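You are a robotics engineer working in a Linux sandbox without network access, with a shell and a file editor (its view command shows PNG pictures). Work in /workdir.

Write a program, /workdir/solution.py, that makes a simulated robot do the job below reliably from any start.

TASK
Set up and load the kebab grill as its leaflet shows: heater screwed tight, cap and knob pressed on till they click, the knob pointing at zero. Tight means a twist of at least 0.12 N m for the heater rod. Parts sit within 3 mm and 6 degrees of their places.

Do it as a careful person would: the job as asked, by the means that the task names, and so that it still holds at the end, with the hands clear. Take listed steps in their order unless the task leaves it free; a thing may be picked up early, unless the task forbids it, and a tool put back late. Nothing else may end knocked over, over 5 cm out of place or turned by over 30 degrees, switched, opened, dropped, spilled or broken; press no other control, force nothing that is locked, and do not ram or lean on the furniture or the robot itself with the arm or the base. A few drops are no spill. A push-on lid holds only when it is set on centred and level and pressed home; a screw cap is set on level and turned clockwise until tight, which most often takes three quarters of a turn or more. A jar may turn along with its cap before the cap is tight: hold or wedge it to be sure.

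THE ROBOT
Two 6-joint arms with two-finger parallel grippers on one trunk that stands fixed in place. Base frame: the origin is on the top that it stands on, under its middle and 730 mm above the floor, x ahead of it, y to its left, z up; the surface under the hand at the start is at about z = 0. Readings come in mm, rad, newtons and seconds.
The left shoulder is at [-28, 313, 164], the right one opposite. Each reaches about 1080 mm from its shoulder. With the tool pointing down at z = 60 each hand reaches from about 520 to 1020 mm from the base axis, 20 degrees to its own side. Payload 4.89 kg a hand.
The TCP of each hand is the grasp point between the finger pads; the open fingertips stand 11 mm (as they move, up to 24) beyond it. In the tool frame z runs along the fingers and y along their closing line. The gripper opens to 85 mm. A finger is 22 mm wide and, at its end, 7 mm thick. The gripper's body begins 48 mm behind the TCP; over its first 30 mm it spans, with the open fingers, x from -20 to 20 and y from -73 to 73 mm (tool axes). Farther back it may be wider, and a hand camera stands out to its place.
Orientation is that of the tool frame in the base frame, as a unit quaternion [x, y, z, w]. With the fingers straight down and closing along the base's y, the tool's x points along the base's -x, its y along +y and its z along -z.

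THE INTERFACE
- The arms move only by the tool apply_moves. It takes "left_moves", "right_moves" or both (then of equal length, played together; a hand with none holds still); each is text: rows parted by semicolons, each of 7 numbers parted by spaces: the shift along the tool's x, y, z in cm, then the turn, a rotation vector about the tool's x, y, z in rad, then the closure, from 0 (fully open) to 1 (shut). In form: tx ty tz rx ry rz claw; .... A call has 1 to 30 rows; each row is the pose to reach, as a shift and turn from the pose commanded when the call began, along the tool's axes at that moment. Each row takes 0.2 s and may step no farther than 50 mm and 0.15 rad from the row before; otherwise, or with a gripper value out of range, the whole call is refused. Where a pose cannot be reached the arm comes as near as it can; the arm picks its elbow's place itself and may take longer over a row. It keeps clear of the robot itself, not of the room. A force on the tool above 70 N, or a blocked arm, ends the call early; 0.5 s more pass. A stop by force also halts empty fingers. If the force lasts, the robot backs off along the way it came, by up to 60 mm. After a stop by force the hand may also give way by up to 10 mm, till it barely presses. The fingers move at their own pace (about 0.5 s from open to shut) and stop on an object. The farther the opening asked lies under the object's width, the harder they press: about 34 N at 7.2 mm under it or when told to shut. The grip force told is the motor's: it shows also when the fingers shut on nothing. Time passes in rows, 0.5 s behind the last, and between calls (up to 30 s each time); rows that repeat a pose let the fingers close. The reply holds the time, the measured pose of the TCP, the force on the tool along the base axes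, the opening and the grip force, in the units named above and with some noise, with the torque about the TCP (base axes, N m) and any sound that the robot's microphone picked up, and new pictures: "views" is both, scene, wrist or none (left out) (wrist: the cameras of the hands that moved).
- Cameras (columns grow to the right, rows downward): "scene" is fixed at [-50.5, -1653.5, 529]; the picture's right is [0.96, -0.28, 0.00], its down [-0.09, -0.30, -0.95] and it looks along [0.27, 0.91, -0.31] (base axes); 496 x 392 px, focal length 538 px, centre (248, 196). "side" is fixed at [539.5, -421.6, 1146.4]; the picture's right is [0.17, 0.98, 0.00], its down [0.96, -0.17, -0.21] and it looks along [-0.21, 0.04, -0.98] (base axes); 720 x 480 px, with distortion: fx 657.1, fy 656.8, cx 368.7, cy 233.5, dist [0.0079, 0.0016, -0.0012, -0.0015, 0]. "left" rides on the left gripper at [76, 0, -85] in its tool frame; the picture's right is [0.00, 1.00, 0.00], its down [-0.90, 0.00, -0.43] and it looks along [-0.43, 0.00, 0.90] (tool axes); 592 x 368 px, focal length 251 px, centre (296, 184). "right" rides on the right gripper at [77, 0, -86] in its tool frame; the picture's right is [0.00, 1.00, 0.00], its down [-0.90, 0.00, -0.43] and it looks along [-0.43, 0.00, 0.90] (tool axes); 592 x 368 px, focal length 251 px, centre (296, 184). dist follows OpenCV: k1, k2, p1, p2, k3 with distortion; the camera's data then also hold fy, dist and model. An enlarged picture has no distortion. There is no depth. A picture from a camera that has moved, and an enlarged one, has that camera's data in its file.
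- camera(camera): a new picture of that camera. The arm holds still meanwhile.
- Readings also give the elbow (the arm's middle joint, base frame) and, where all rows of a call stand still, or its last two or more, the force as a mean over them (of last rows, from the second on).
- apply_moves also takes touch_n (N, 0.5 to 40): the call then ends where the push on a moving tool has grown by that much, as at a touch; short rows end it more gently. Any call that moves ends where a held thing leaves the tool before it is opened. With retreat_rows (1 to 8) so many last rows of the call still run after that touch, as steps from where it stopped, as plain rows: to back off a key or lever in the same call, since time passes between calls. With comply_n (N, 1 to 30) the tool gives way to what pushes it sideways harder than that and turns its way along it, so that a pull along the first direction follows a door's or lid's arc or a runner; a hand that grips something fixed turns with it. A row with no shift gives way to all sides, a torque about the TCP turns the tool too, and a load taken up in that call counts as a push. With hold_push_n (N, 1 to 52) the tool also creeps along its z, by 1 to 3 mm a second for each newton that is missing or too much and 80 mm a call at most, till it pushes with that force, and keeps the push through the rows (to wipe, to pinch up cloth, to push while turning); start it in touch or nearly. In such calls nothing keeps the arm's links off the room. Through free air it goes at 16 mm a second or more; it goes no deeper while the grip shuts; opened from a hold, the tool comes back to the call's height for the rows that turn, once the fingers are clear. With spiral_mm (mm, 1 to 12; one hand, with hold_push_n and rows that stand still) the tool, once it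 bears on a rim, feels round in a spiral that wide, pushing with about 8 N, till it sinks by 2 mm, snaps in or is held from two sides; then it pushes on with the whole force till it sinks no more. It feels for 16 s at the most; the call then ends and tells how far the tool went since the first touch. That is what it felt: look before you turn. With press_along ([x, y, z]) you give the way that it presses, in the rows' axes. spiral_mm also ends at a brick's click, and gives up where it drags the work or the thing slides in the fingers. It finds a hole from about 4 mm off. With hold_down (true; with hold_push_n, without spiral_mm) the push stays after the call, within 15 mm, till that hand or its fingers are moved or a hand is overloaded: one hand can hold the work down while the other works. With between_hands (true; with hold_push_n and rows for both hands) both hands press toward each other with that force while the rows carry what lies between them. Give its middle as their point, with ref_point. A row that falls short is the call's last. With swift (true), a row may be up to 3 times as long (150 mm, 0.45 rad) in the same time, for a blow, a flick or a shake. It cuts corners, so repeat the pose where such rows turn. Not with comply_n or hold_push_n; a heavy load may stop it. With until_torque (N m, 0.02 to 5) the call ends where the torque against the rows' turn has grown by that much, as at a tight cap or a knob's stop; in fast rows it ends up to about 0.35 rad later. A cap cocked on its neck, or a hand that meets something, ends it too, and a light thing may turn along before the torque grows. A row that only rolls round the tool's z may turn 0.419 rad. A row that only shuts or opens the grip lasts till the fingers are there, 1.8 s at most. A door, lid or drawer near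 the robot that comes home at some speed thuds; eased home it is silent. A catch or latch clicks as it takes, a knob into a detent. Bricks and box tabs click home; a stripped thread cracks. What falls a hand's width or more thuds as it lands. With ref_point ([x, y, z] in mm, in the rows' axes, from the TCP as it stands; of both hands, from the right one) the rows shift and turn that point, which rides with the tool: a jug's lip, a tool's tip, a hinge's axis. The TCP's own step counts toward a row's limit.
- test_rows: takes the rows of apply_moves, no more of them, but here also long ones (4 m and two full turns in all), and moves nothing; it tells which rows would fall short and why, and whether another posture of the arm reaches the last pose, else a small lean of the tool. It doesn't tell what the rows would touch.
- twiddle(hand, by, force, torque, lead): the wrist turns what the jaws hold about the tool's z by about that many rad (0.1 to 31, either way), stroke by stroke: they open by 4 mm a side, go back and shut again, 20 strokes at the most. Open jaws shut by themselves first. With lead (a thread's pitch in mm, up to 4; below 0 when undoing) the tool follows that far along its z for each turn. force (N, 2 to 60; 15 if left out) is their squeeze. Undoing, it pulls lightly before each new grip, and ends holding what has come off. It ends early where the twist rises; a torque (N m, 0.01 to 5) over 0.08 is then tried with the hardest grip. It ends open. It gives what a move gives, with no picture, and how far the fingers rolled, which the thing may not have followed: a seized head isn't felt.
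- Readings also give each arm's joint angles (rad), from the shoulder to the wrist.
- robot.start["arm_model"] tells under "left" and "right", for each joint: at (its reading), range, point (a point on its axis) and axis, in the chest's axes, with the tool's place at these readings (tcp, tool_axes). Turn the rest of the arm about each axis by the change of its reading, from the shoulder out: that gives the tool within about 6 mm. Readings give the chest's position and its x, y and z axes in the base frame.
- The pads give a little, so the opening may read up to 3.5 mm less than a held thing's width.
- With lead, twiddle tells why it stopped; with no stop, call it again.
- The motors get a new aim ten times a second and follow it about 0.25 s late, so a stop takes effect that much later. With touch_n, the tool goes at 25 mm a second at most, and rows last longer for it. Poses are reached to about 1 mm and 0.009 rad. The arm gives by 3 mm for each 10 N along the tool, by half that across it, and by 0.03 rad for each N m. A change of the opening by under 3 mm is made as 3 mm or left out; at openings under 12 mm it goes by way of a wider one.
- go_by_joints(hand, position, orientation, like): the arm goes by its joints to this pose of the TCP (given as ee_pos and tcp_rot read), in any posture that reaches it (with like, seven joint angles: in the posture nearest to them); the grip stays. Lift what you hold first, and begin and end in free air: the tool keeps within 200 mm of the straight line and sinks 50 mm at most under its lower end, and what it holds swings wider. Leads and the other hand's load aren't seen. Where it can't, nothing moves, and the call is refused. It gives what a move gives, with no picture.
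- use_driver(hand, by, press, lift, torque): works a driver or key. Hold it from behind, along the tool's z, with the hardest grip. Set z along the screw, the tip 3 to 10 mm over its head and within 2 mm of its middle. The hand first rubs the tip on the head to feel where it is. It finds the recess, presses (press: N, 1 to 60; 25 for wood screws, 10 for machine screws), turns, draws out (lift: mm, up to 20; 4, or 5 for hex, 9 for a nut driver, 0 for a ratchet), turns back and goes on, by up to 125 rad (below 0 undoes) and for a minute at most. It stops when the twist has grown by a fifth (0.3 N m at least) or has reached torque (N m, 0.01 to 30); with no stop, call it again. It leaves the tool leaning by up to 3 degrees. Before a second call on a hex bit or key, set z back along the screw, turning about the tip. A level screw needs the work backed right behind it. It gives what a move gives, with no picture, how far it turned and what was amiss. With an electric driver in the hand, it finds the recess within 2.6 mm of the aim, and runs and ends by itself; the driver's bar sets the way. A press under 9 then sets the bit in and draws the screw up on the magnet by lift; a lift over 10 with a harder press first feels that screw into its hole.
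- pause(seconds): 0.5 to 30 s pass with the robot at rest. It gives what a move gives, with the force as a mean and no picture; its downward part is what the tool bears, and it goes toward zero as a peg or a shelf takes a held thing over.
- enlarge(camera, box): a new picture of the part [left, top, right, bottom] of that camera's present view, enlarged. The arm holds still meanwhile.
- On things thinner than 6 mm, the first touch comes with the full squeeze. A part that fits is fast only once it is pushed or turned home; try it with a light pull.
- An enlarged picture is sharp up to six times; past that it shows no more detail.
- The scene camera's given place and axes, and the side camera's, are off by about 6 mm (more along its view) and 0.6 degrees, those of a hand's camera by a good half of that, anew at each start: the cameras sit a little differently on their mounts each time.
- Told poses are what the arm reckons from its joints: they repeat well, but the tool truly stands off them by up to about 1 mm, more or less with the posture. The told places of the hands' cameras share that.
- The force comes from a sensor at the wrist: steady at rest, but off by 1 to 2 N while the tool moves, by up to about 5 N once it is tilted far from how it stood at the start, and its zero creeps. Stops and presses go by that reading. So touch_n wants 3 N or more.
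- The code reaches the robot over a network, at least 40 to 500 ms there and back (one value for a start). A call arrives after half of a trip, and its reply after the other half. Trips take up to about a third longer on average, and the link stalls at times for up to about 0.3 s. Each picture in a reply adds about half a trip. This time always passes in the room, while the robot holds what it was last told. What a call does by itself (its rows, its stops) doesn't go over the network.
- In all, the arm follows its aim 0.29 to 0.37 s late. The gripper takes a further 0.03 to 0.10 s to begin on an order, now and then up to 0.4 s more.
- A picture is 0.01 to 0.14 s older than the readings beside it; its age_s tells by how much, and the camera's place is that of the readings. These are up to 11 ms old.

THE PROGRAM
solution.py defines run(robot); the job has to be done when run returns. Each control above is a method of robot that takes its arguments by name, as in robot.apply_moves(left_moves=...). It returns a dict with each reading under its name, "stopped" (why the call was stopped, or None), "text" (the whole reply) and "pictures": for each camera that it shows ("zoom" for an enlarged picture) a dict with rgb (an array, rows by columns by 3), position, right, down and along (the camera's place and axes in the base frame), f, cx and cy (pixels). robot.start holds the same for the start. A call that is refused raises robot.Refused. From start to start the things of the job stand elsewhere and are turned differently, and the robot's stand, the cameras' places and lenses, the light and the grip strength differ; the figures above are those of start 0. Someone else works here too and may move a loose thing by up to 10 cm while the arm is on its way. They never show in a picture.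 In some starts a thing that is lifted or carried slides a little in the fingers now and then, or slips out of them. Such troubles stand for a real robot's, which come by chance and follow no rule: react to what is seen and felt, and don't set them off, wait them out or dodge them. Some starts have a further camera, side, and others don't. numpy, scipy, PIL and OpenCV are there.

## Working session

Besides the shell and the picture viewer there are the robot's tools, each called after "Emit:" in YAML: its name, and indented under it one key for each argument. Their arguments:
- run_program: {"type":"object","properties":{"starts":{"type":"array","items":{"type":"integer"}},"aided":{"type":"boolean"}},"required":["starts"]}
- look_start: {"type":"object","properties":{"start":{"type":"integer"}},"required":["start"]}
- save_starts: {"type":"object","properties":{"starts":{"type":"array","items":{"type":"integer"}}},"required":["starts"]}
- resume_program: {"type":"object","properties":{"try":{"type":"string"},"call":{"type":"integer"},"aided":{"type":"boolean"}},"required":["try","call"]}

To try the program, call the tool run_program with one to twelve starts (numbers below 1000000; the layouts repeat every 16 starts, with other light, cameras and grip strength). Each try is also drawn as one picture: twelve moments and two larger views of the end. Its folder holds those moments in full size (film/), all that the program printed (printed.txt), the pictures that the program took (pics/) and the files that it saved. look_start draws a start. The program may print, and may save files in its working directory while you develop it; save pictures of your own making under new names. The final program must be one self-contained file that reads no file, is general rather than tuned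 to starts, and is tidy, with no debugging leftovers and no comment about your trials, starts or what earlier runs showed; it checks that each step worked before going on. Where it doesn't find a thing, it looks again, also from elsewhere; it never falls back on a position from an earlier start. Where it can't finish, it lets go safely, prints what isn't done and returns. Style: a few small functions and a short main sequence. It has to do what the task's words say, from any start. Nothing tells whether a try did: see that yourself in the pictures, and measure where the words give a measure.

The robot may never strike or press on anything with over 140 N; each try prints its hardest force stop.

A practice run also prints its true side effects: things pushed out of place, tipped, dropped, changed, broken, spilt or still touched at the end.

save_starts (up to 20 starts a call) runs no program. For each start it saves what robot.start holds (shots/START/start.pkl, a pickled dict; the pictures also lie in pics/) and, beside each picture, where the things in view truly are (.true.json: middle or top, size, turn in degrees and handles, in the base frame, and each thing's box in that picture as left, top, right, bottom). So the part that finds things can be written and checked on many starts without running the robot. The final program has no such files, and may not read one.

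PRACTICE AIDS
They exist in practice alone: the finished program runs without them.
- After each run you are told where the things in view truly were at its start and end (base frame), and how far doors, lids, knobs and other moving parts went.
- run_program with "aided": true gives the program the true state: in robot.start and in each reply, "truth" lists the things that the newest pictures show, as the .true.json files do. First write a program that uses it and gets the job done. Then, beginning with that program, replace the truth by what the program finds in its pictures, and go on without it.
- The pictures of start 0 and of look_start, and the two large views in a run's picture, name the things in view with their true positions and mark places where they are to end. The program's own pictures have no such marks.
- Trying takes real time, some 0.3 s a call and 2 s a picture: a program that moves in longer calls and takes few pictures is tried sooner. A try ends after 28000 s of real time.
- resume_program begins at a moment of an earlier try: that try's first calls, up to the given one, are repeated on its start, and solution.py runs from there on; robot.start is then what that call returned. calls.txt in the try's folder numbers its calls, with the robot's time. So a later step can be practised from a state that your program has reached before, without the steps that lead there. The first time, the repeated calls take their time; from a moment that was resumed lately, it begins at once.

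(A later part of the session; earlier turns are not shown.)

```bash
cd /workdir; cat src/60_plan.py src/70_hand.py
```

```text
# ---------------------------------------------------------------- planning a part's way

@dataclass
class Hold:
    """A family of grips across a part's axis; in each list the best comes first."""
    width: float                # between the pads
    levels: tuple               # how far along the part the pads reach
    tilts: tuple                # of the tool against the part, in degrees; above 0 the camera is low
    beyond: tuple = (11.5,)     # how far the pads reach past the part's axis
    play: tuple = (16,)         # how much wider than the part the hand opens
    cost: float = 0

    def styles(self):
        """Rows of level, tilt, beyond, play, width and cost."""
        choices = self.levels, rad(self.tilts), self.beyond, self.play
        costs = self.cost + grid(*(np.arange(len(values)) for values in choices)) @ (0.2, 0.4, 0.5, 1)
        return np.c_[grid(*choices), np.full(len(costs), self.width), costs]


@dataclass
class Handling:
    """How a kind is seated; the first hold is the one for that, the others only serve to move it."""
    seats: np.ndarray           # in the grill's frame
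    mouth: float                # how far above its seat the part meets the grill
    force: float                # of the grip
    holds: list


ACROSS, BACKWARDS = (90, -90, 65, -65), (115, -115, 135, -135)
HANDLING = {
    HEATER: Handling(shift([PLATE * Z]), 12, 50, [
        Hold(25.6, (116,), (0, 20, -20, 45, -45)), Hold(25.6, (112,), ACROSS, (9, 6)),
        Hold(20.4, (65, 40), ACROSS, (9, 6))]),
    TUBE: Handling(shift([PLATE * Z]), 146, 35, [
        Hold(46.4, (106,), (0, 20, -20, 45, -45, 55), (13,)),
        Hold(46.4, (57, 85, 25), ACROSS + BACKWARDS, (12, 7), (16, 8))]),
    CAP: Handling(shift([CAP_LEVEL * Z]), 12, 50, [
        Hold(22.2, (8,), (0, 15, -15, 30, -30)), Hold(22.2, (8,), (45, -45, 65, -65), (9,))]),
    CUP: Handling(shift(PEGS + PLATE * Z), 26, 28, [
        Hold(52, (8,), (12, 20, 0, 30, -20, -35), play=(14, 8)), Hold(52, (4,), (45, -45, 60, -60), (9,), (14, 8)),
        Hold(52, (13.5,), (135, -135), (9,), (14, 8))]),
    SKEWER: Handling(shift(PEGS + PLATE * Z), 26, 22, [
        Hold(16, (145,), (40, 34), (12, 9.5), (14, 7)), Hold(16, (145, 155), ACROSS, (11, 8), (14, 7)),
        Hold(30, (75, 60, 90, 45, 102), ACROSS + BACKWARDS[:2], (11, 7, 4), (11, 5), 4)]),
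    KNOB: Handling(shift([31.5 * Z - SHAFT_OUT * X]), 11, 50, [
        Hold(28, (4,), (0, 15, -15, 30, -30, 45, -45, 60, -60), (10.5,), (16, 8)),
        Hold(28, (-2,), ACROSS, (10, 6, 3), (16, 8)), Hold(28, (14,), (135, -135), (10,), (16, 8))])}
RISE, CUP_DROP, DETOUR, PATIENCE = 75, 11, 100, 12
SPINS = turn(Z, circle(24))


def raised(tools, rises):
    """Tool poses on the way up from a grip; the first 20 mm of it run along the pads, which may lean sideways."""
    y, rises = tools[..., :3, 1], np.asarray(rises)[..., None]
    drift = -y * (1, 1, 0) * y[..., 2:] / np.maximum(1 - y[..., 2:] ** 2, 0.5)
    return shift(rises * Z + np.minimum(rises, 20) * drift) @ tools


@dataclass
class Leg:
    """One carry: the arm, the tool's pose in the part's frame, the openings on and around it, and the part's goal."""
    cost: float
    arm: Arm
    grip: np.ndarray
    width: float
    opening: float
    goal: np.ndarray


@dataclass
class Grips:
    """Some ways to hold a part, as poses of the tool in the part's frame; each may be spun around the part."""
    poses: np.ndarray
    widths: np.ndarray
    openings: np.ndarray
    costs: np.ndarray

    def some(self, numbers):
        return Grips(*(values[numbers] for values in vars(self).values()))

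    def tools(self, T):
        """The tool's poses for a part at T, by grip and spin."""
        return T @ SPINS @ self.poses[:, None]

    def rate_for(self, world, arm, T, top):
        """The costs at a part at T, for a hand that comes down from `top` above it; infinite where it cannot."""
        tools, rises = self.tools(T), np.r_[0, 10, np.linspace(20, top, int(top / 35) + 1)]
        reach = shift(np.outer(fingertip(self.widths) - fingertip(self.openings), Z))
        q = joints_for(arm.side, raised(tools, rises[:, None, None]) @ reach[:, None])
        low, high = arm.yaw_range(arm.yaw_towards(world.grill.middle), world.solids())
        usable = (np.abs(np.diff(q, axis=0)).max((0, 3)) < 0.5) & (low < q[0, ..., 0]) & (q[0, ..., 0] < high)
        usable &= (tools[..., 2, 2] < 0.1) & (np.abs(tools[..., 2, 1]) < 0.55)
        strain = (((q[0] - LIMITS.mean(1)) / np.ptp(LIMITS, axis=1) * 2) ** 4).sum(-1)
        costs = np.where(usable, 2 * strain + self.costs[:, None], np.inf)
        for tool in arm.failed:
            costs += 8 * (norm(tools - tool, axis=-2)[..., 1:] < (0.4, 0.3, 15)).all(-1)
        distance = world.obstacles(arm) if usable.any() else None
        for level, opening in product(q, np.unique(self.openings)):
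            chosen = np.isfinite(costs) & (self.openings == opening)[:, None]
            if chosen.any():
                gaps, _, radii = arm.gaps(level[chosen], distance, opening)
                crowding = np.exp(-np.maximum(gaps, 0) / (2 + 0.25 * radii)) @ np.sqrt(radii) / 12
                costs[chosen] += np.where(gaps.min(1) > 0.3, crowding, np.inf)
        return costs

    def rate(self, world, T, top=RISE):
        """The costs by arm, grip and spin."""
        return np.stack([self.rate_for(world, arm, T, top) for arm in world.arms])

    def leg(self, world, start, end, goal, keyed=False):
        """The cheapest carry, from the costs at its two ends; a keyed part may not spin at its goal."""
        totals = start + (end if keyed else end.min(-1, keepdims=True))
        arm, k, spin = np.unravel_index(totals.argmin(), totals.shape)
        goal = goal if keyed else goal @ SPINS[end[arm, k].argmin()] @ inv(SPINS[spin])
        return Leg(totals.min(), world.arms[arm], SPINS[spin] @ self.poses[k], self.widths[k], self.openings[k], goal)

    def on_the_spot(self, world, T):
        """The best grip on a part that is to stay where it is."""
        costs = self.rate(world, T)
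        return self.leg(world, costs, costs, T, True)


def grips_of(holds):
    level, tilt, beyond, play, widths, costs = np.vstack([hold.styles() for hold in holds]).T
    sin, cos = np.sin(tilt), np.cos(tilt)
    tips = np.c_[np.sign(tilt) * (beyond - 11 * np.abs(cos)), 0 * tilt, level + 11 * np.abs(sin) * np.sign(cos)]
    poses = shift(tips) @ DOWN @ turn(Y, -tilt) @ shift(np.outer(-fingertip(widths), Z))
    return Grips(poses, widths, widths + play, costs)


def hover_height(kind):
    return HANDLING[kind].mouth + 22


def seat_costs(world, kind, seat):
    """The grips with which a kind is seated, and their costs at a seat; those with a blocked view cost more."""
    grips, T = grips_of(HANDLING[kind].holds[:1]), world.grill.T @ seat
    costs = grips.rate(world, shift(CUP_DROP * Z * (kind is CUP)) @ T, max(hover_height(kind), RISE))
    if kind is SKEWER:
        eyes = at(shift(hover_height(kind) * Z) @ grips.tools(T) @ CAMERA)
        lines = np.array([np.linspace(eyes, at(T) + z * Z, 12)[:-3] for z in (60, 100, 140)])
        placed = np.vstack([part.solids() for part in world.parts if part.placed])
        costs += 12 * (cylinder_distance(lines, placed) < 8).any(1).mean(0)
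    return grips, costs


def presses(kind):
    """The ways to press on a part's top with the shut fingertips."""
    return grips_of([Hold(0, (kind.length + 6,), (0, 15, -15, 30, -30), (20,), (0,))])


@contextmanager
def loaded(world, T, last):
    """Lets the world hold nothing but the grill, at T, with all parts up to those of a kind on their seats."""
    real, kinds = (world.grill, world.parts), list(HANDLING)[:list(HANDLING).index(last) + 1]
    world.grill = Part(GRILL, T)
    world.parts = [world.grill] + [Part(kind, T @ seat) for kind in kinds for seat in HANDLING[kind].seats]
    yield
    world.grill, world.parts = real


def knob_cost(world, T):
    """What it would cost to seat the knob and to press it, with the grill at T and all else in place."""
    seat = HANDLING[KNOB].seats[0]
    with loaded(world, T, SKEWER):
        return max(seat_costs(world, KNOB, seat)[1].min(), presses(KNOB).rate(world, T @ seat).min())


def can_wait(world, part):
    """Whether a part will still be easy to get at when the others of its kind are on the grill."""
    with loaded(world, world.grill.T, part.kind):
        return grips_of(HANDLING[part.kind].holds).rate(world, part.T).min() < 8


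def stand_cost(world, step, angle):
    """The cost of the knob after a step and a turn of the grill, with that of the move and of what it would graze."""
    way = shift(np.outer([0.5, 1], step)) @ world.grill.T @ turn(Z, [angle / 2, angle])
    rim = np.vstack([(p.x, p.y, 7) + p.outer * ring(32) for p in GRILL.pieces if p.low == 0])
    points, others = apply(way, rim), np.vstack([MAST] + [part.solids() for part in world.besides(world.grill)])
    gaps = np.minimum(cylinder_distance(points, others), world.room.distance(points))
    return knob_cost(world, way[1]) + np.maximum(8 - gaps, 0).sum() / 10 + norm(step) / 40 + 2 * abs(angle)


def free_places(world, part):
    """Poses in which a part could be put down on level ground, well clear of all else, the handiest first."""
    kind, middle = part.kind, world.grill.middle
    stands = kind is not SKEWER and (part.upright or kind is not HEATER)
    attitudes = list(SPINS[::2 if kind in (KNOB, TUBE) else 24]) if stands else []
    attitudes += list(lying(kind, 12)) if kind is SKEWER or not part.upright else []
    spots = grid(np.arange(130, 560, 30), middle[1] + np.arange(-480, 540, 30), [0])
    poses = (shift(spots)[:, None] @ np.array(attitudes)).reshape(-1, 4, 4)
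    spheres = Part(kind, np.eye(4)).spheres()
    centres, radius = apply(poses, spheres[:, :3]), spheres[0, 3]
    rim = (centres[:, :, None] + (radius + 8) * ring(4)).reshape(len(poses), -1, 3)
    heights = np.maximum(np.maximum(world.floor.height(rim), world.room.height(rim)), 0)
    others = np.vstack([MAST, FEET] + [other.solids() for other in world.besides(part)])
    level = np.flatnonzero((np.ptp(heights, axis=1) < 1) & (heights[:, 0] <= world.BOARD))
    level = level[[cylinder_distance(centres[k], others).min() > radius + 20 for k in level]]
    poses = shift(np.outer(heights[level, 0], Z)) @ poses[level]
    way = sum(norm(at(poses @ kind.middle) - end, axis=1) for end in (part.middle, middle))
    return poses[np.argsort(way + 600 * ~world.scanned(rim[level]).all(1) + 400 * rng.random(len(way)))]


def relay_leg(world, part, seat):
    """The cheapest carry to a free place, if possible one from where the part can be taken to its seat."""
    seating, end = seat_costs(world, part.kind, seat)
    moving = grips_of(HANDLING[part.kind].holds)
    start = moving.rate(world, part.T)
    best = np.argsort(start.min((0, 2)))[:16]
    moving, start, legs, keyed = moving.some(best), start[:, best], [], part.kind is KNOB
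    for place in free_places(world, part)[:200] if np.isfinite(start).any() else ():
        second = seating.leg(world, seating.rate(world, place), end, place, keyed).cost
        if second < np.inf or sum(leg.cost >= DETOUR for leg in legs) < 25:
            first = moving.leg(world, start, moving.rate(world, place), place, keyed and place[2, 2] > 0.5)
            unseen = not world.scanned(Part(part.kind, place).outline()).all()
            first.cost += min(second, DETOUR * (2 - place[2, 2])) + 3 * unseen
            legs += [first] if first.cost < np.inf else []
        if sum(leg.cost < DETOUR for leg in legs) >= 10:
            break
    if not legs:
        world.doubt_ground(part)
        raise Trouble(f'no way to move the {part.kind.name}')
    return min(legs, key=lambda leg: leg.cost)


def way_down(world, arm):
    """The carry that takes a held part to a free place, as it is held now."""
    grips = Grips(inv(arm.grasp)[None], np.array([arm.width]), np.array([arm.width + 10]), np.zeros(1))
    for place in [*free_places(world, arm.held)[:200], arm.held.T]:
        costs = grips.rate_for(world, arm, place, RISE)[0]
        if costs.min() < 20:
            break
    return Leg(costs.min(), arm, grips.poses[0], arm.width, grips.openings[0], place @ SPINS[costs.argmin()])


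def sidestep(world, part):
    """A small level step that takes a part away from what stands close beside it, if anything does."""
    steps, spheres = np.vstack([np.zeros(3), 3 * ring(8)]), part.spheres()
    others = np.vstack([MAST, FEET] + [other.solids() for other in world.besides(part)])
    gaps = cylinder_distance(spheres[:, :3] + steps[:, None] + 10 * Z, others) - spheres[:, 3]
    return steps[np.argmax(np.minimum(gaps.min(1), 4) - norm(steps, axis=1) / 3)]


def burden(world, part):
    """How much of the other loose parts lies on top of a part."""
    solids = part.solids()
    points = np.linspace(solids[:, :3], solids[:, 3:6], 4)[None] + np.outer([12, 24, 36], Z)[:, None, None]
    others = np.vstack([MAST] + [other.solids() for other in world.besides(part) if not other.placed])
    return (cylinder_distance(points, others) < 0.5 * solids[:, 6] + 1).any(0).sum()


# ---------------------------------------------------------------- handling a part

def at_rest(fit, views, others, levels):
    """A new fit for a part that stands or lies flat at one of these heights, unless the views speak against it."""
    kind, up = fit.kind, round(fit.T[2, 2])
    axis = up * Z if up else unit(axis_of(fit.T) * (1, 1, 0))
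    bottom = fit.middle[2] - (kind.length / 2 if up else kind.radius)
    middle = fit.middle + min(np.subtract(levels, bottom), key=abs) * Z
    level = Part(kind, pointing(axis, middle) @ inv(kind.middle))
    level = refine(level, views, 3, 0.02, others, (1, 1, 0, 0, 0, not up), shift(middle), 3)
    nearly = axis @ axis_of(fit.T) > np.cos(rad(7 if up else 3.5))
    note('  rest', fit.score, level.score, bottom, axis_of(fit.T))
    if min(levels) - 8 < bottom < max(levels) + 4 and (nearly or level.score > 0.9 * fit.score):
        return Part(kind, level.T, 1.1 * max(fit.score, level.score))
    return Part(kind, pointing(axis_of(fit.T), at(fit.T)), fit.score)


def fit_closely(world, part, views):
    """A part's pose from close views; a small one is tried in all its attitudes."""
    kind, others, guesses = part.kind, world.besides(part), [part.T]
    if kind.length < 30:
        guesses += [shift(part.middle - at(T @ kind.middle)) @ T for group in attitudes_of(kind) for T in group]
    swing = 0.06 if kind in (HEATER, TUBE) else 0.2
    levels = [PLATE] if norm((part.middle - world.grill.middle)[:2]) < GRILL.radius else [0, world.BOARD]
    fits = [at_rest(refine(Part(kind, T), views, 9, swing, others, rounds=6), views, others, levels) for T in guesses]
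    sunk = cylinder_distance(np.array([fit.middle for fit in fits]), world.grill.solids()[:2]) < 0
    over = np.array([fit.T[2, 2] < -0.5 and kind is not KNOB for fit in fits])
    return fits[np.argmax([fit.score for fit in fits] * np.select([sunk, over], [0.1, 0.7], 1))]


def from_aside(turns):
    """A wish to look straight down at first, and from another side with every turn after that."""
    wanted = axis_of(turn(Z, 2.4 * turns) @ turn(Y, 0.35 * (turns > 0)) @ DOWN)
    return lambda sights: 20 * (1 - axis_of(sights) @ wanted)


def close_views(world, part):
    """Two views of a part from close by, and the point that they are aimed at."""
    middle = at(part.T @ shift(0.65 * part.kind.length * Z))
    return world.look(middle, 250, [330 if part.kind.length > 100 else 220], wish=from_aside(part.tries - 1)), middle


def inspect(world, part):
    """Measures a loose part and the ground around it from close by; a part that is not there is struck off."""
    kind, (views, middle) = part.kind, close_views(world, part)
    fit = fit_closely(world, part, views)
    note('inspect', kind.name, at(fit.T), axis_of(fit.T), fit.score, 'moved', norm(fit.middle - part.middle))
    if fit.score < STOCK[kind][1]:
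        world.lose(part)
        world.mirages.append(part)
        raise Trouble(f'a {kind.name} is not where it was seen')
    part.T, part.score = fit.T, fit.score
    world.scan_closely(*views, middle)
    if kind is KNOB:
        find_mark(world, part, views)


def find_mark(world, knob, views):
    """Turns the knob's frame so that its z comes out of the marked end and its x runs along the mark."""
    over = knob.T @ shift(KNOB.length * Z) @ DOWN
    for T in sorted([knob.T, over], key=lambda T: -T[2, 2]):
        if abs(T[2, 2]) < 0.8:
            wanted = unit(axis_of(T) + Z)
            views = world.look(knob.middle, 220, [150], base=0, wish=lambda sights: 30 * (1 + axis_of(sights) @ wanted))
        angle = mark_angle(T, views)
        if angle is not None or T[2, 2] < -0.8 and (T is knob.T or knob.tries > 2):
            knob.T = T @ turn(Z, angle or 0)
            return
    raise Trouble("the knob's mark does not show")


def hover_over(part, leg):
    """Takes the hand, opened for a grip, above a part."""
    if leg.cost == np.inf:
        raise Trouble(f'the {part.kind.name} is out of reach')
    leg.arm.other.rest()
    leg.arm.grip(leg.opening)
    leg.arm.travel(joints_for(leg.arm.side, raised(part.T @ leg.grip, RISE)))


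def reach_for(world, part, leg):
    """Checks from above that the part is still there, and takes the open hand down around it."""
    arm, name = leg.arm, part.kind.name
    with arm.trying(part.T @ leg.grip):
        hover_over(part, leg)
        view = arm.photo(part.outline(), 110)
        seen = refine(part, [view], 4, 0.03, world.besides(part), (1, 1, 0, 0, 0, not part.upright), shift(part.middle))
        note('check', name, seen.score, seen.middle - part.middle)
        if seen.score < 0.6 * STOCK.get(part.kind, (1, 0.25))[1] or norm(seen.middle - part.middle) > 5:
            raise Trouble(f'the {name} has been moved')
        part.T = seen.T
        if not arm.glide(raised(part.T @ leg.grip, 20), 5, touch_n=6)['stopped']:
            arm.glide(part.T @ leg.grip, 2, touch_n=4)
        if norm(at(arm.T) - at(part.T @ leg.grip)) > 4:
            raise Trouble(f'the fingers met something beside the {name}')


def lift(arm, offsets):
    """Takes the held part up through these offsets, and says whether it came freely; if not, sets it back."""
    start = arm.T
    stopped = arm.move(shift(offsets) @ start, touch_n=10)['stopped']
    caught = (stopped or arm.read('ft_force')[2] < -10) and in_hand(arm)
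    if caught:
        arm.glide(start)
    return not caught


def pick_up(world, part, leg):
    arm, step = leg.arm, sidestep(world, part)
    reach_for(world, part, leg)
    arm.close_on(leg.width, HANDLING[part.kind].force)
    grasp, start = inv(arm.T) @ part.T, arm.T
    arm.held, arm.grasp = part, pointing(axis_of(grasp) * (1, 0, 1), at(grasp) * (1, 0, 1), grasp[:3, 0])
    world.clicked = False
    with arm.trying(part.T @ leg.grip):
        check_grip(arm)
        if not lift(arm, step + np.outer([3, 7, 12], Z)):
            let_go(arm, leg.opening)
            raise Trouble(f'the {part.kind.name} is caught')
        check_grip(arm)
    arm.glide(shift(RISE * Z) @ start, 15)
    check_grip(arm)


def in_hand(arm):
    return -4.5 < arm.read('opening') - arm.width < 3 and arm.read('gripper_force') > 4


def check_grip(arm):
    if not in_hand(arm):
        raise Trouble(f'the {arm.held.kind.name} is not in the hand')


def back_off(arm, rise=RISE):
    arm.move(raised(arm.T, np.linspace(0, rise, 8)[1:]))


def let_go(arm, opening, rise=RISE):
    """Opens the hand and takes it up; gives the part that it held."""
    part = arm.held
    if part:
        part.T, arm.held = arm.holding().T, None
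    arm.grip(opening)
    back_off(arm, rise)
    return part


def put_down(leg):
    """Takes the held part to the leg's goal and sets it down there."""
    arm, tool = leg.arm, leg.goal @ leg.grip
    with arm.trying(tool):
        arm.travel(joints_for(arm.side, raised(tool, RISE)))
    check_grip(arm)
    if not arm.glide(shift(18 * Z) @ tool, 5, touch_n=5)['stopped']:
        arm.glide(shift(-1 * Z) @ tool, 1.5, touch_n=3)
    check_grip(arm)
    let_go(arm, leg.opening)


def fit_in_hand(arm, view, others):
    """The held part's pose: much as it was gripped, unless the view clearly says that it has slid between the pads."""
    held, pads = arm.holding(), arm.T @ shift((fingertip(arm.width) - 11) * Z)
    firm = (1, 0.6, 0.1, 0.2, 1 if held.kind is SKEWER else 0.3, 0.1)
    fits = [refine(held, [view], 1.5, 0.02, others, firm, pads, 3, 0.2)]
    for pivot in (0, -0.17, 0.17, -0.35, 0.35):
        slid = Part(held.kind, pads @ turn(Y, pivot) @ inv(pads) @ held.T)
        fits.append(refine(slid, [view], 4, 0.08, others, (1, 0.3, 1, 0.1, 1, 0.1), pads, 5, 0.2))
    slides = inv(pads) @ np.array([fit.T for fit in fits]) @ inv(held.T) @ pads
    likely = np.exp(-(norm(at(slides), axis=1) / 16) ** 2 - dot(rotvec(slides), rotvec(slides))) * ([1.3] + [1] * 5)
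    note('  hand', *[x for j in (0, 1 + np.argmax((likely * [f.score for f in fits])[1:])) for x in (fits[j].score, at(slides[j]), np.degrees(rotvec(slides[j])), '*' * int(j == np.argmax(likely * [f.score for f in fits])))])
    return fits[np.argmax(likely * [fit.score for fit in fits])]


def sight_seat(world, arm, seat):
    """Measures the held part and the grill in one view; gives the part's pose now and at its seat."""
    kind = arm.held.kind
    check_grip(arm)
    pegs = apply(world.grill.T, PEGS + PEG_TOP * Z)
    pegs = pegs[np.argsort(norm(pegs - at(world.grill.T @ seat) + 60 * arm.T[:3, 0], axis=1))[:2]]
    view = arm.photo(np.vstack([arm.holding().outline(), at(world.grill.T @ seat), pegs]), 150)
    others = [part for part in world.parts if part is not arm.held and part is not world.grill]
    held = fit_in_hand(arm, view, others)
    grill = Part(world.grill_kind(), world.grill.T)
    grill = refine(grill, [view], 4, 0.01, others + [held], (1, 1, 0, 0, 0, 1), grill.T)
    note('line_up', kind.name, 'grill', grill.score, at(grill.T) - at(world.grill.T))
    if min(held.score, grill.score) < 0.1:
        raise Trouble(f'the {kind.name} or its seat does not show')
    twist = kind is KNOB and mark_angle(held.T, [view])
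    note('  twist', twist and np.degrees(twist))
    if twist and abs(twist) > 0.2:
        held.T = held.T @ turn(Z, twist)
    arm.grasp = inv(arm.T) @ held.T
    world.move_grill(grill.T)
    goal = world.grill.T @ seat
    return held.T, goal if kind is KNOB else pointing(Z, at(goal), held.T[:3, 0])


def line_up(world, arm, seat, height):
    """Brings the held part to a height right above its seat; gives the tool's pose at the seat."""
    for _ in range(4):
        now, goal = sight_seat(world, arm, seat)
        tool = goal @ inv(arm.grasp)
        q = joints_for(arm.side, shift(np.outer([height, CUP_DROP * (arm.held.kind is CUP)], Z)) @ tool)
        if arm.clearance(q, world.obstacles(arm), arm.width).min() < -4:
            raise Trouble(f'the {arm.held.kind.name} has slid too far in the hand')
        steady(arm, shift(height * Z) @ tool)
        if norm((at(now) - at(goal))[:2]) < 3 and norm(rotvec(goal @ inv(now))) < 0.04:
            return tool
    raise Trouble(f'the {arm.held.kind.name} could not be lined up')


def steady(arm, tool):
    """Takes the tool to a pose, and corrects what it still lacks, as it counts at the held part's lower end."""
    for _ in range(3):
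        if arm.glide(tool, 6, touch_n=8)['stopped']:
            raise Trouble(f'the {arm.held.kind.name} met something')
        if norm(at((arm.T - tool) @ arm.grasp)[:2]) < 0.4:
            break


def height_over(arm, tool):
    return (at(arm.T) - at(tool))[2]


def lower(arm, tool, depth=0.0, force=5):
    """Lowers the tool gently towards a pose, or a depth beyond it; gives how far above it the tool has stopped."""
    gap = height_over(arm, tool)
    while gap + depth > 0.5:
        gap = max(gap - 55, -depth)
        if arm.glide(shift(gap * Z) @ tool, 2, touch_n=force)['stopped']:
            break
    note('gap', height_over(arm, tool))
    return height_over(arm, tool)


def press(arm, force, rows=2, **options):
    """Pushes straight down with a force."""
    return arm.play(np.zeros((rows, 6)), hold_push_n=force, press_along=(-arm.T[2, :3]).tolist(), **options)
```

```bash
cd /workdir; cat src/80_steps.py
```

```text
# ---------------------------------------------------------------- seating and fastening

def expect_depth(arm, tool, most):
    note('depth', at(arm.T) - at(tool))
    check_grip(arm)
    if height_over(arm, tool) > most:
        raise Trouble(f'the {arm.held.kind.name} does not go down')


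def seat_heater(world, arm, seat):
    """Sets the heater on its thread; a hand that holds it from above also makes sure that the thread catches."""
    tool = line_up(world, arm, seat, 19)
    lower(arm, tool, -8)
    press(arm, 8)
    if axis_of(arm.T)[2] < -0.995:
        arm.play(np.outer(np.linspace(0.2, 1, 5), np.eye(6)[5]) * min(1.6, 2.8 - abs(arm.q[5])), hold_push_n=6)
        here = arm.T
        arm.glide(shift(5 * Z) @ here, 1, touch_n=6)
        note('pull', height_over(arm, here))
        if height_over(arm, here) > 3:
            raise Trouble("the heater's thread has not caught")
        arm.glide(here)
    check_grip(arm)


def seat_tube(world, arm, seat):
    """Lowers the tube over the heater and then over the socket."""
    lower(arm, line_up(world, arm, seat, 160), -19)
    tool = line_up(world, arm, seat, 19)
    if lower(arm, tool, 2) > 4:
        press(arm, 10, spiral_mm=4)
    expect_depth(arm, tool, 3)


def seat_on_pin(world, arm, seat):
    """Sets the cap or the knob loosely on its pin."""
    tool = line_up(world, arm, seat, HANDLING[arm.held.kind].mouth + 7)
    if lower(arm, tool, 2) > 4:
        press(arm, 9, spiral_mm=4)
    expect_depth(arm, tool, 4.5)


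def seat_cup(world, arm, seat):
    """Lowers a cup over its peg until the fingers are just above the other cups."""
    tool = line_up(world, arm, seat, HANDLING[CUP].mouth + 6)
    if lower(arm, tool, -CUP_DROP, 3) > CUP_DROP + 4:
        press(arm, 8, spiral_mm=4)
    expect_depth(arm, tool, CUP_DROP + 4)


def seat_skewer(world, arm, seat):
    """Lowers a skewer's point into its peg."""
    tool = line_up(world, arm, seat, HANDLING[SKEWER].mouth + 7)
    lower(arm, tool, 12, 3)
    expect_depth(arm, tool, 10)


def screw_tight(world, heater, seat):
    """Turns the heater from above until the twist has risen to more than is asked."""
    heater.T = world.grill.T @ seat @ shift((heater.T[2, 3] - PLATE) * Z)
    leg = grips_of(HANDLING[HEATER].holds[:1]).some([0]).on_the_spot(world, heater.T)
    reach_for(world, heater, leg)
    for _ in range(4):
        text = world.call('twiddle', hand=leg.arm.side, by=20, force=25, torque=TIGHT, lead=2.4)['text']
        leg.arm.closure = 1 - leg.arm.read('opening') / 85
        if 'rose to the torque' in text:
            let_go(leg.arm, leg.opening, 60)
            return leg.arm
    raise Trouble('the heater does not come tight')


def press_home(world, part, seat):
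    """Presses the cap or the knob on with the shut fingertips, harder and harder until it clicks."""
    part.T = world.grill.T @ seat
    leg = presses(part.kind).on_the_spot(world, part.T)
    arm, tool = leg.arm, part.T @ leg.grip
    with arm.trying(tool):
        hover_over(part, leg)
        arm.glide(shift(12 * Z) @ tool, 5, touch_n=6)
        if -9 < lower(arm, tool, 10) < 0:
            for force in (15, 25, 35, 45, 52):
                if not world.clicked:
                    press(arm, force, 8)
        let_go(arm, 0, 60)
        if not world.clicked:
            raise Trouble(f'the {part.kind.name} does not click')
    part.clicked_on = True
    arm.grip(44)


def set_knob(world, knob, seat):
    """Presses the knob on, and turns it until its mark points at zero."""
    if not knob.clicked_on:
        press_home(world, knob, seat)
    grips = grips_of(HANDLING[KNOB].holds[:1])
    for attempt in range(10):
        goal = world.grill.T @ seat
        angle = mark_angle(goal, world.look(knob.middle, 200, [130], base=0, wish=from_aside(attempt)))
        note('mark', angle and np.degrees(angle))
        if angle is not None and abs(angle) < rad(2):
            return
        if angle is not None:
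            knob.T, strokes = goal @ turn(Z, angle), turn(Z, np.linspace(0, -np.clip(angle, -0.5, 0.5), 9)[1:])
            leg = grips.leg(world, grips.rate(world, knob.T), grips.rate(world, knob.T @ strokes[-1]), goal, True)
            reach_for(world, knob, leg)
            leg.arm.close_on(leg.width, 25)
            leg.arm.move(knob.T @ strokes @ inv(knob.T) @ leg.arm.T, until_torque=0.4)
            let_go(leg.arm, leg.opening)
    raise Trouble('the knob does not point at zero')


TIGHT = 0.2
SEATING = {HEATER: seat_heater, TUBE: seat_tube, CAP: seat_on_pin,
           CUP: seat_cup, SKEWER: seat_skewer, KNOB: seat_on_pin}
FASTENING = {HEATER: screw_tight, CAP: press_home, KNOB: set_knob}


def sits(world, part, seat, above=6):
    """Whether a part is where it can only be if it is on its seat."""
    local = inv(world.grill.T @ seat) @ part.T
    return norm(at(local)[:2]) < 6 and -6 < local[2, 3] < above and local[2, 2] > np.cos(rad(7))


def shows_seated(world, part, seat, views):
    goal = Part(part.kind, world.grill.T @ seat)
    fit = refine(goal, views, 6, 0.06, world.besides(part), (0.1, 0.1, part.kind is not SKEWER, 1, 1, 0), goal.T, 5)
    note('confirm', part.kind.name, fit.score, at(fit.T) - at(goal.T), np.degrees(rotvec(inv(goal.T) @ fit.T)))
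    return fit.score > 0.6 * STOCK[part.kind][1] and sits(world, fit, seat)


def finish(world, part, seat, arm=None):
    """Fastens a part that is on its seat; unless it has clicked, looks at it from the arm's place or farther off."""
    if part.kind in FASTENING:
        arm = FASTENING[part.kind](world, part, seat)
    part.T = world.grill.T @ seat
    if not (part.clicked_on or arm and shows_seated(world, part, seat, [arm.photo(part.outline(), 120)])):
        outward = unit(unit(at(part.T) - at(world.grill.T) - PLATE * Z) + Z)
        views = world.look(part.middle, 250, [300], wish=lambda sights: 20 * (1 + axis_of(sights) @ outward))
        if not shows_seated(world, part, seat, views):
            raise Trouble(f'the {part.kind.name} does not sit right')
    part.placed = True


def install(world, part, leg, seat):
    """Carries a part to its seat, seats it and lets go."""
    arm, hover = leg.arm, hover_height(part.kind)
    pick_up(world, part, leg)
    with arm.trying(leg.goal @ leg.grip):
        arm.travel(joints_for(arm.side, shift(hover * Z) @ leg.goal @ leg.grip))
        for attempt in range(3):
            try:
                SEATING[part.kind](world, arm, seat)
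                break
            except Trouble as trouble:
                note('again:', trouble)
                check_grip(arm)
                rise = max(0, hover - height_over(arm, leg.goal @ inv(arm.grasp)))
                if not lift(arm, np.linspace(0, rise * Z, 8)[1:]):
                    break
                if attempt == 2:
                    raise
    let_go(arm, leg.opening, 60)
    finish(world, part, seat, arm)


def set_aside(world, part, seat):
    """Moves a part to a free place; ground that is known only from afar is looked at first."""
    for _ in range(4):
        leg = relay_leg(world, part, seat)
        there = Part(part.kind, leg.goal)
        note('relay', leg.cost, leg.arm.side, axis_of(leg.grip), at(leg.goal), axis_of(leg.goal))
        if world.scanned(there.outline()).all():
            pick_up(world, part, leg)
            return put_down(leg)
        world.scan_closely(*world.look(there.middle, 250, [380]), there.middle)
    raise Trouble(f'no free place for the {part.kind.name}')


# ---------------------------------------------------------------- working through the leaflet

def peg_leg(world, peg, way):
    """The best grip on one of the grill's pegs that closes along a way, both in the grill's frame."""
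    grips, T = grips_of([Hold(15, (PLATE + 6,), (0, 15, -15, 30, -30), (11,))] * 2), world.grill.T
    grips.poses = pointing(Z, peg, np.cross(way, Z)) @ turn(Z, np.repeat(circle(2), 5)) @ grips.poses
    costs = np.where(np.arange(len(SPINS)) > 0, np.inf, grips.rate(world, T))
    return grips.leg(world, costs, costs, T @ shift(way), True)


def drag_grill(world, goal):
    """Takes the bare grill by the peg that has the longest way to go, and drags that one to its place."""
    grill, move = world.grill, inv(world.grill.T) @ goal
    legs = [peg_leg(world, peg, way) for peg, way in zip(PEGS, apply(move, PEGS) - PEGS)]
    leg = min(legs, key=lambda leg: leg.cost - norm(at(leg.goal) - at(grill.T)))
    reach_for(world, grill, leg)
    leg.arm.close_on(leg.width, 20)
    leg.arm.glide(leg.goal @ leg.grip, 2, touch_n=25)
    let_go(leg.arm, leg.opening)
    check_grill(world)


def make_room(world):
    """Turns and shifts the grill a little, if it stands so that no hand could get at the knob once it is loaded."""
    T = world.grill.T
    note('knob cost', knob_cost(world, T))
    if knob_cost(world, T) < 6.5:
        return
    moves = product([0 * Z, *20 * ring(8)], rad([0, 12, -12, 19, -19, 24, -24]))
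    step, angle = min(moves, key=lambda move: stand_cost(world, *move))
    goal = shift(step) @ T @ turn(Z, angle)
    note('stand', step, np.degrees(angle), knob_cost(world, goal), stand_cost(world, step, angle))
    for _ in range(7):
        try:
            if norm(apply(world.grill.T - goal, PEGS), axis=1).max() > 5:
                drag_grill(world, goal)
        except Trouble as trouble:
            note('!!', world.robot.n, trouble)
            empty_hands(world)
            check_grill(world)
    note('== stand', at(world.grill.T) - at(T), np.degrees(rotvec(inv(T) @ world.grill.T)), knob_cost(world, world.grill.T), world)


def open_seats(world, kind):
    """The seats of a kind that are still empty, those far from the shoulders and the waiting parts first."""
    taken = [at(part.T) for part in world.all(kind) if part.placed]
    seats = [s for s in HANDLING[kind].seats if all(norm(at(world.grill.T @ s) - place) > 20 for place in taken)]
    shoulders = [arm.base for arm in world.arms]
    waiting = [part.middle for part in world.loose(kind)] or [world.grill.middle]

    def remoteness(seat):
        place = at(world.grill.T @ seat)
        return 3 * norm(place - shoulders, axis=1).min() + norm(place - waiting, axis=1).min()
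    return sorted(seats, key=remoteness, reverse=True)


def on_the_grill(world):
    """The loose parts that reach over the grill's plate."""
    room = cylinder(at(world.grill.T) + PLATE * Z, at(world.grill.T) + 250 * Z, 106)[None]
    loose = [part for part in world.parts if not part.placed]
    return [part for part in loose if cylinder_distance(part.spheres()[:, :3], room).min() < 0]


def verify(world, sightings):
    """Takes into the stock what is still missing of these sightings, if it also shows from close by."""
    for sighting in (sighting for sighting in sightings if world.missing(sighting.kind)):
        with suppress(Trouble):
            part = fit_closely(world, sighting, close_views(world, sighting)[0])
            note('inspect?', part.kind.name, at(sighting.T), sighting.score, at(part.T), part.score)
            if part.score > STOCK[part.kind][1] * (1.4 if part.kind.clear else 1) and not overlap(part, world.parts):
                world.parts.append(part)
                world.map_room()
            else:
                world.mirages.append(sighting)


def look_for(world, kind, hints, most):
    """Searches the table for missing parts in so many places at most: those near the hints, and the less searched."""
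    def visits(place):
        return sum(norm(place - other) < 60 for sought, other in world.searched if sought is kind)

    hints = np.multiply(hints, (1, 1, 0))
    places = [*hints, *grid(np.arange(60, 600, 170), world.grill.middle[1] + np.arange(-660, 700, 220), [0])]
    for middle in sorted(places, key=lambda p: norm(p - hints, axis=1).min() + 150 * visits(p))[:most]:
        if not world.missing(kind):
            return
        with suppress(Trouble):
            views = world.look(middle, 380, [600], wish=from_aside(visits(middle)))
            note('look_for', kind.name, middle)
            verify(world, detect(kind, views, middle[:2] + [[-190], [190]], world.parts, 2, world.credit))
        world.searched.append((kind, middle))


def next_part(world, kind):
    """The loose part to be moved next: one that is in the way, else one of the kind that lies free and cannot wait."""
    while world.lost:
        part = world.lost.pop()
        look_for(world, part.kind, [part.middle], 5)
    middle = np.r_[np.mean(usual_box(world, kind), 0), 0]
    feet = [arm.base + 110 * unit(middle - arm.base) for arm in world.arms]
    look_for(world, kind, [middle] + feet, 7 if world.loose(kind) else 30)
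    choice = on_the_grill(world) or world.loose(kind)
    if not choice:
        raise Trouble(f'a {kind.name} was not found')
    urgent = [part for part in choice if not can_wait(world, part)]

    def rank(part):
        delay = min(burden(world, part), 3) or -2 * (part in urgent)
        return part.tries + delay, min(norm(part.middle - other.middle) for other in urgent or [world.grill])
    return min(choice, key=rank)


def advance(world, kind):
    """Does the next thing towards filling a seat of a kind."""
    part = next_part(world, kind)
    seats = open_seats(world, part.kind)
    if part.clicked_on:
        return finish(world, part, seats[0])
    part.tries += 1
    if part.tries > 2:
        middle = part.middle if part.tries % 2 else world.grill.middle
        with suppress(Trouble):
            world.see_through(*world.look(middle, 520, [760], wish=from_aside(part.tries)), middle)
    for _ in range(3):
        inspect(world, part)
        for seat in seats if part.kind is kind else ():
            if sits(world, part, seat, 15 if kind is HEATER else 6) and (kind not in FASTENING or part.tries % 2 == 0):
                return finish(world, part, seat)
        seat = next((s for s in seats if seat_costs(world, part.kind, s)[1].min() < np.inf), seats[0])
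        grips, end = seat_costs(world, part.kind, seat)
        if part.kind is kind and end.min() == np.inf and not on_the_grill(world):
            raise Trouble(f"the {kind.name}'s seat is out of reach")
        leg = grips.leg(world, grips.rate(world, part.T), end, world.grill.T @ seat, kind is KNOB)
        note('leg', leg.cost, leg.arm.side, axis_of(leg.grip), leg.opening)
        if part.kind is kind and leg.cost < np.inf:
            return install(world, part, leg, seat)
        set_aside(world, part, seat)
        if part.kind is not kind or on_the_grill(world):
            break


def empty_hands(world):
    """Puts down what is still held, strikes off what has slipped out, and takes the hands up."""
    for arm in world.arms:
        if arm.held and in_hand(arm):
            put_down(way_down(world, arm))
        elif arm.held:
            world.lose(let_go(arm, max(arm.read('opening'), arm.width) + 8))
        elif at(arm.T)[2] < 250:
            back_off(arm)


def fill(world, kind):
    """Fills all seats of a kind; after a trouble it tidies up and goes on, unless many moves have filled none."""
    idle, trouble = 0, None
    while open_seats(world, kind):
        left = len(open_seats(world, kind))
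        try:
            if trouble:
                empty_hands(world)
                check_grill(world)
            trouble = None
            advance(world, kind)
        except Trouble as error:
            trouble = error
            note('!!', world.robot.n, trouble)
        idle = idle + 1 if len(open_seats(world, kind)) == left else 0
        note('==', kind.name, len(open_seats(world, kind)), world)
        if idle > PATIENCE:
            raise trouble or Trouble(f'no {kind.name} gets to its seat')


def stand_clear(world):
    """Lets go of whatever is held, at the worst by lowering it until it touches, and takes both arms out of the way."""
    with suppress(Trouble):
        empty_hands(world)
    for arm in world.arms:
        with suppress(Trouble):
            if arm.held:
                lower(arm, arm.T, at(arm.T)[2])
                let_go(arm, arm.width + 10)
            arm.rest()


def find_tube(world, views):
    """Checks the likeliest sightings of the tube from close by, as much else looks like clear glass from afar."""
    box = usual_box(world, TUBE)
    verify(world, detect(TUBE, views, box, world.parts, 5, world.credit))
    look_for(world, TUBE, [np.r_[np.mean(box, 0), 0]], 12)


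def get_ready(world):
    """Raises the hands, measures their strength, surveys the table (twice if need be) and makes sure of the tube."""
    for arm in world.arms:
        arm.glide(shift(100 * Z) @ arm.T, 30)
        arm.grip(0)
        arm.strength = arm.read('gripper_force')
        note('strength', arm.strength)
        arm.grip(85)
    yaws = [arm.q[0] for arm in world.arms]
    try:
        views = survey(world, yaws)
    except Trouble as trouble:
        note('!!', world.robot.n, 'survey', trouble)
        views = survey(world, yaws)
    find_tube(world, views)


def run(robot):
    world = World(robot)
    try:
        get_ready(world)
        note('== stock', [len(world.all(kind)) for kind in STOCK], world)
        make_room(world)
        for kind in HANDLING:
            fill(world, kind)
    except Exception as error:
        print(f'Stopped: {error}.')
    stand_clear(world)
    missing = {kind.name: world.missing(kind) + len(world.loose(kind)) for kind in HANDLING}
    missing = ', '.join(f'{count} x {name}' for name, count in missing.items() if count)
    print(f'Not in place: {missing}.' if missing else 'The grill is set up and loaded.')
```

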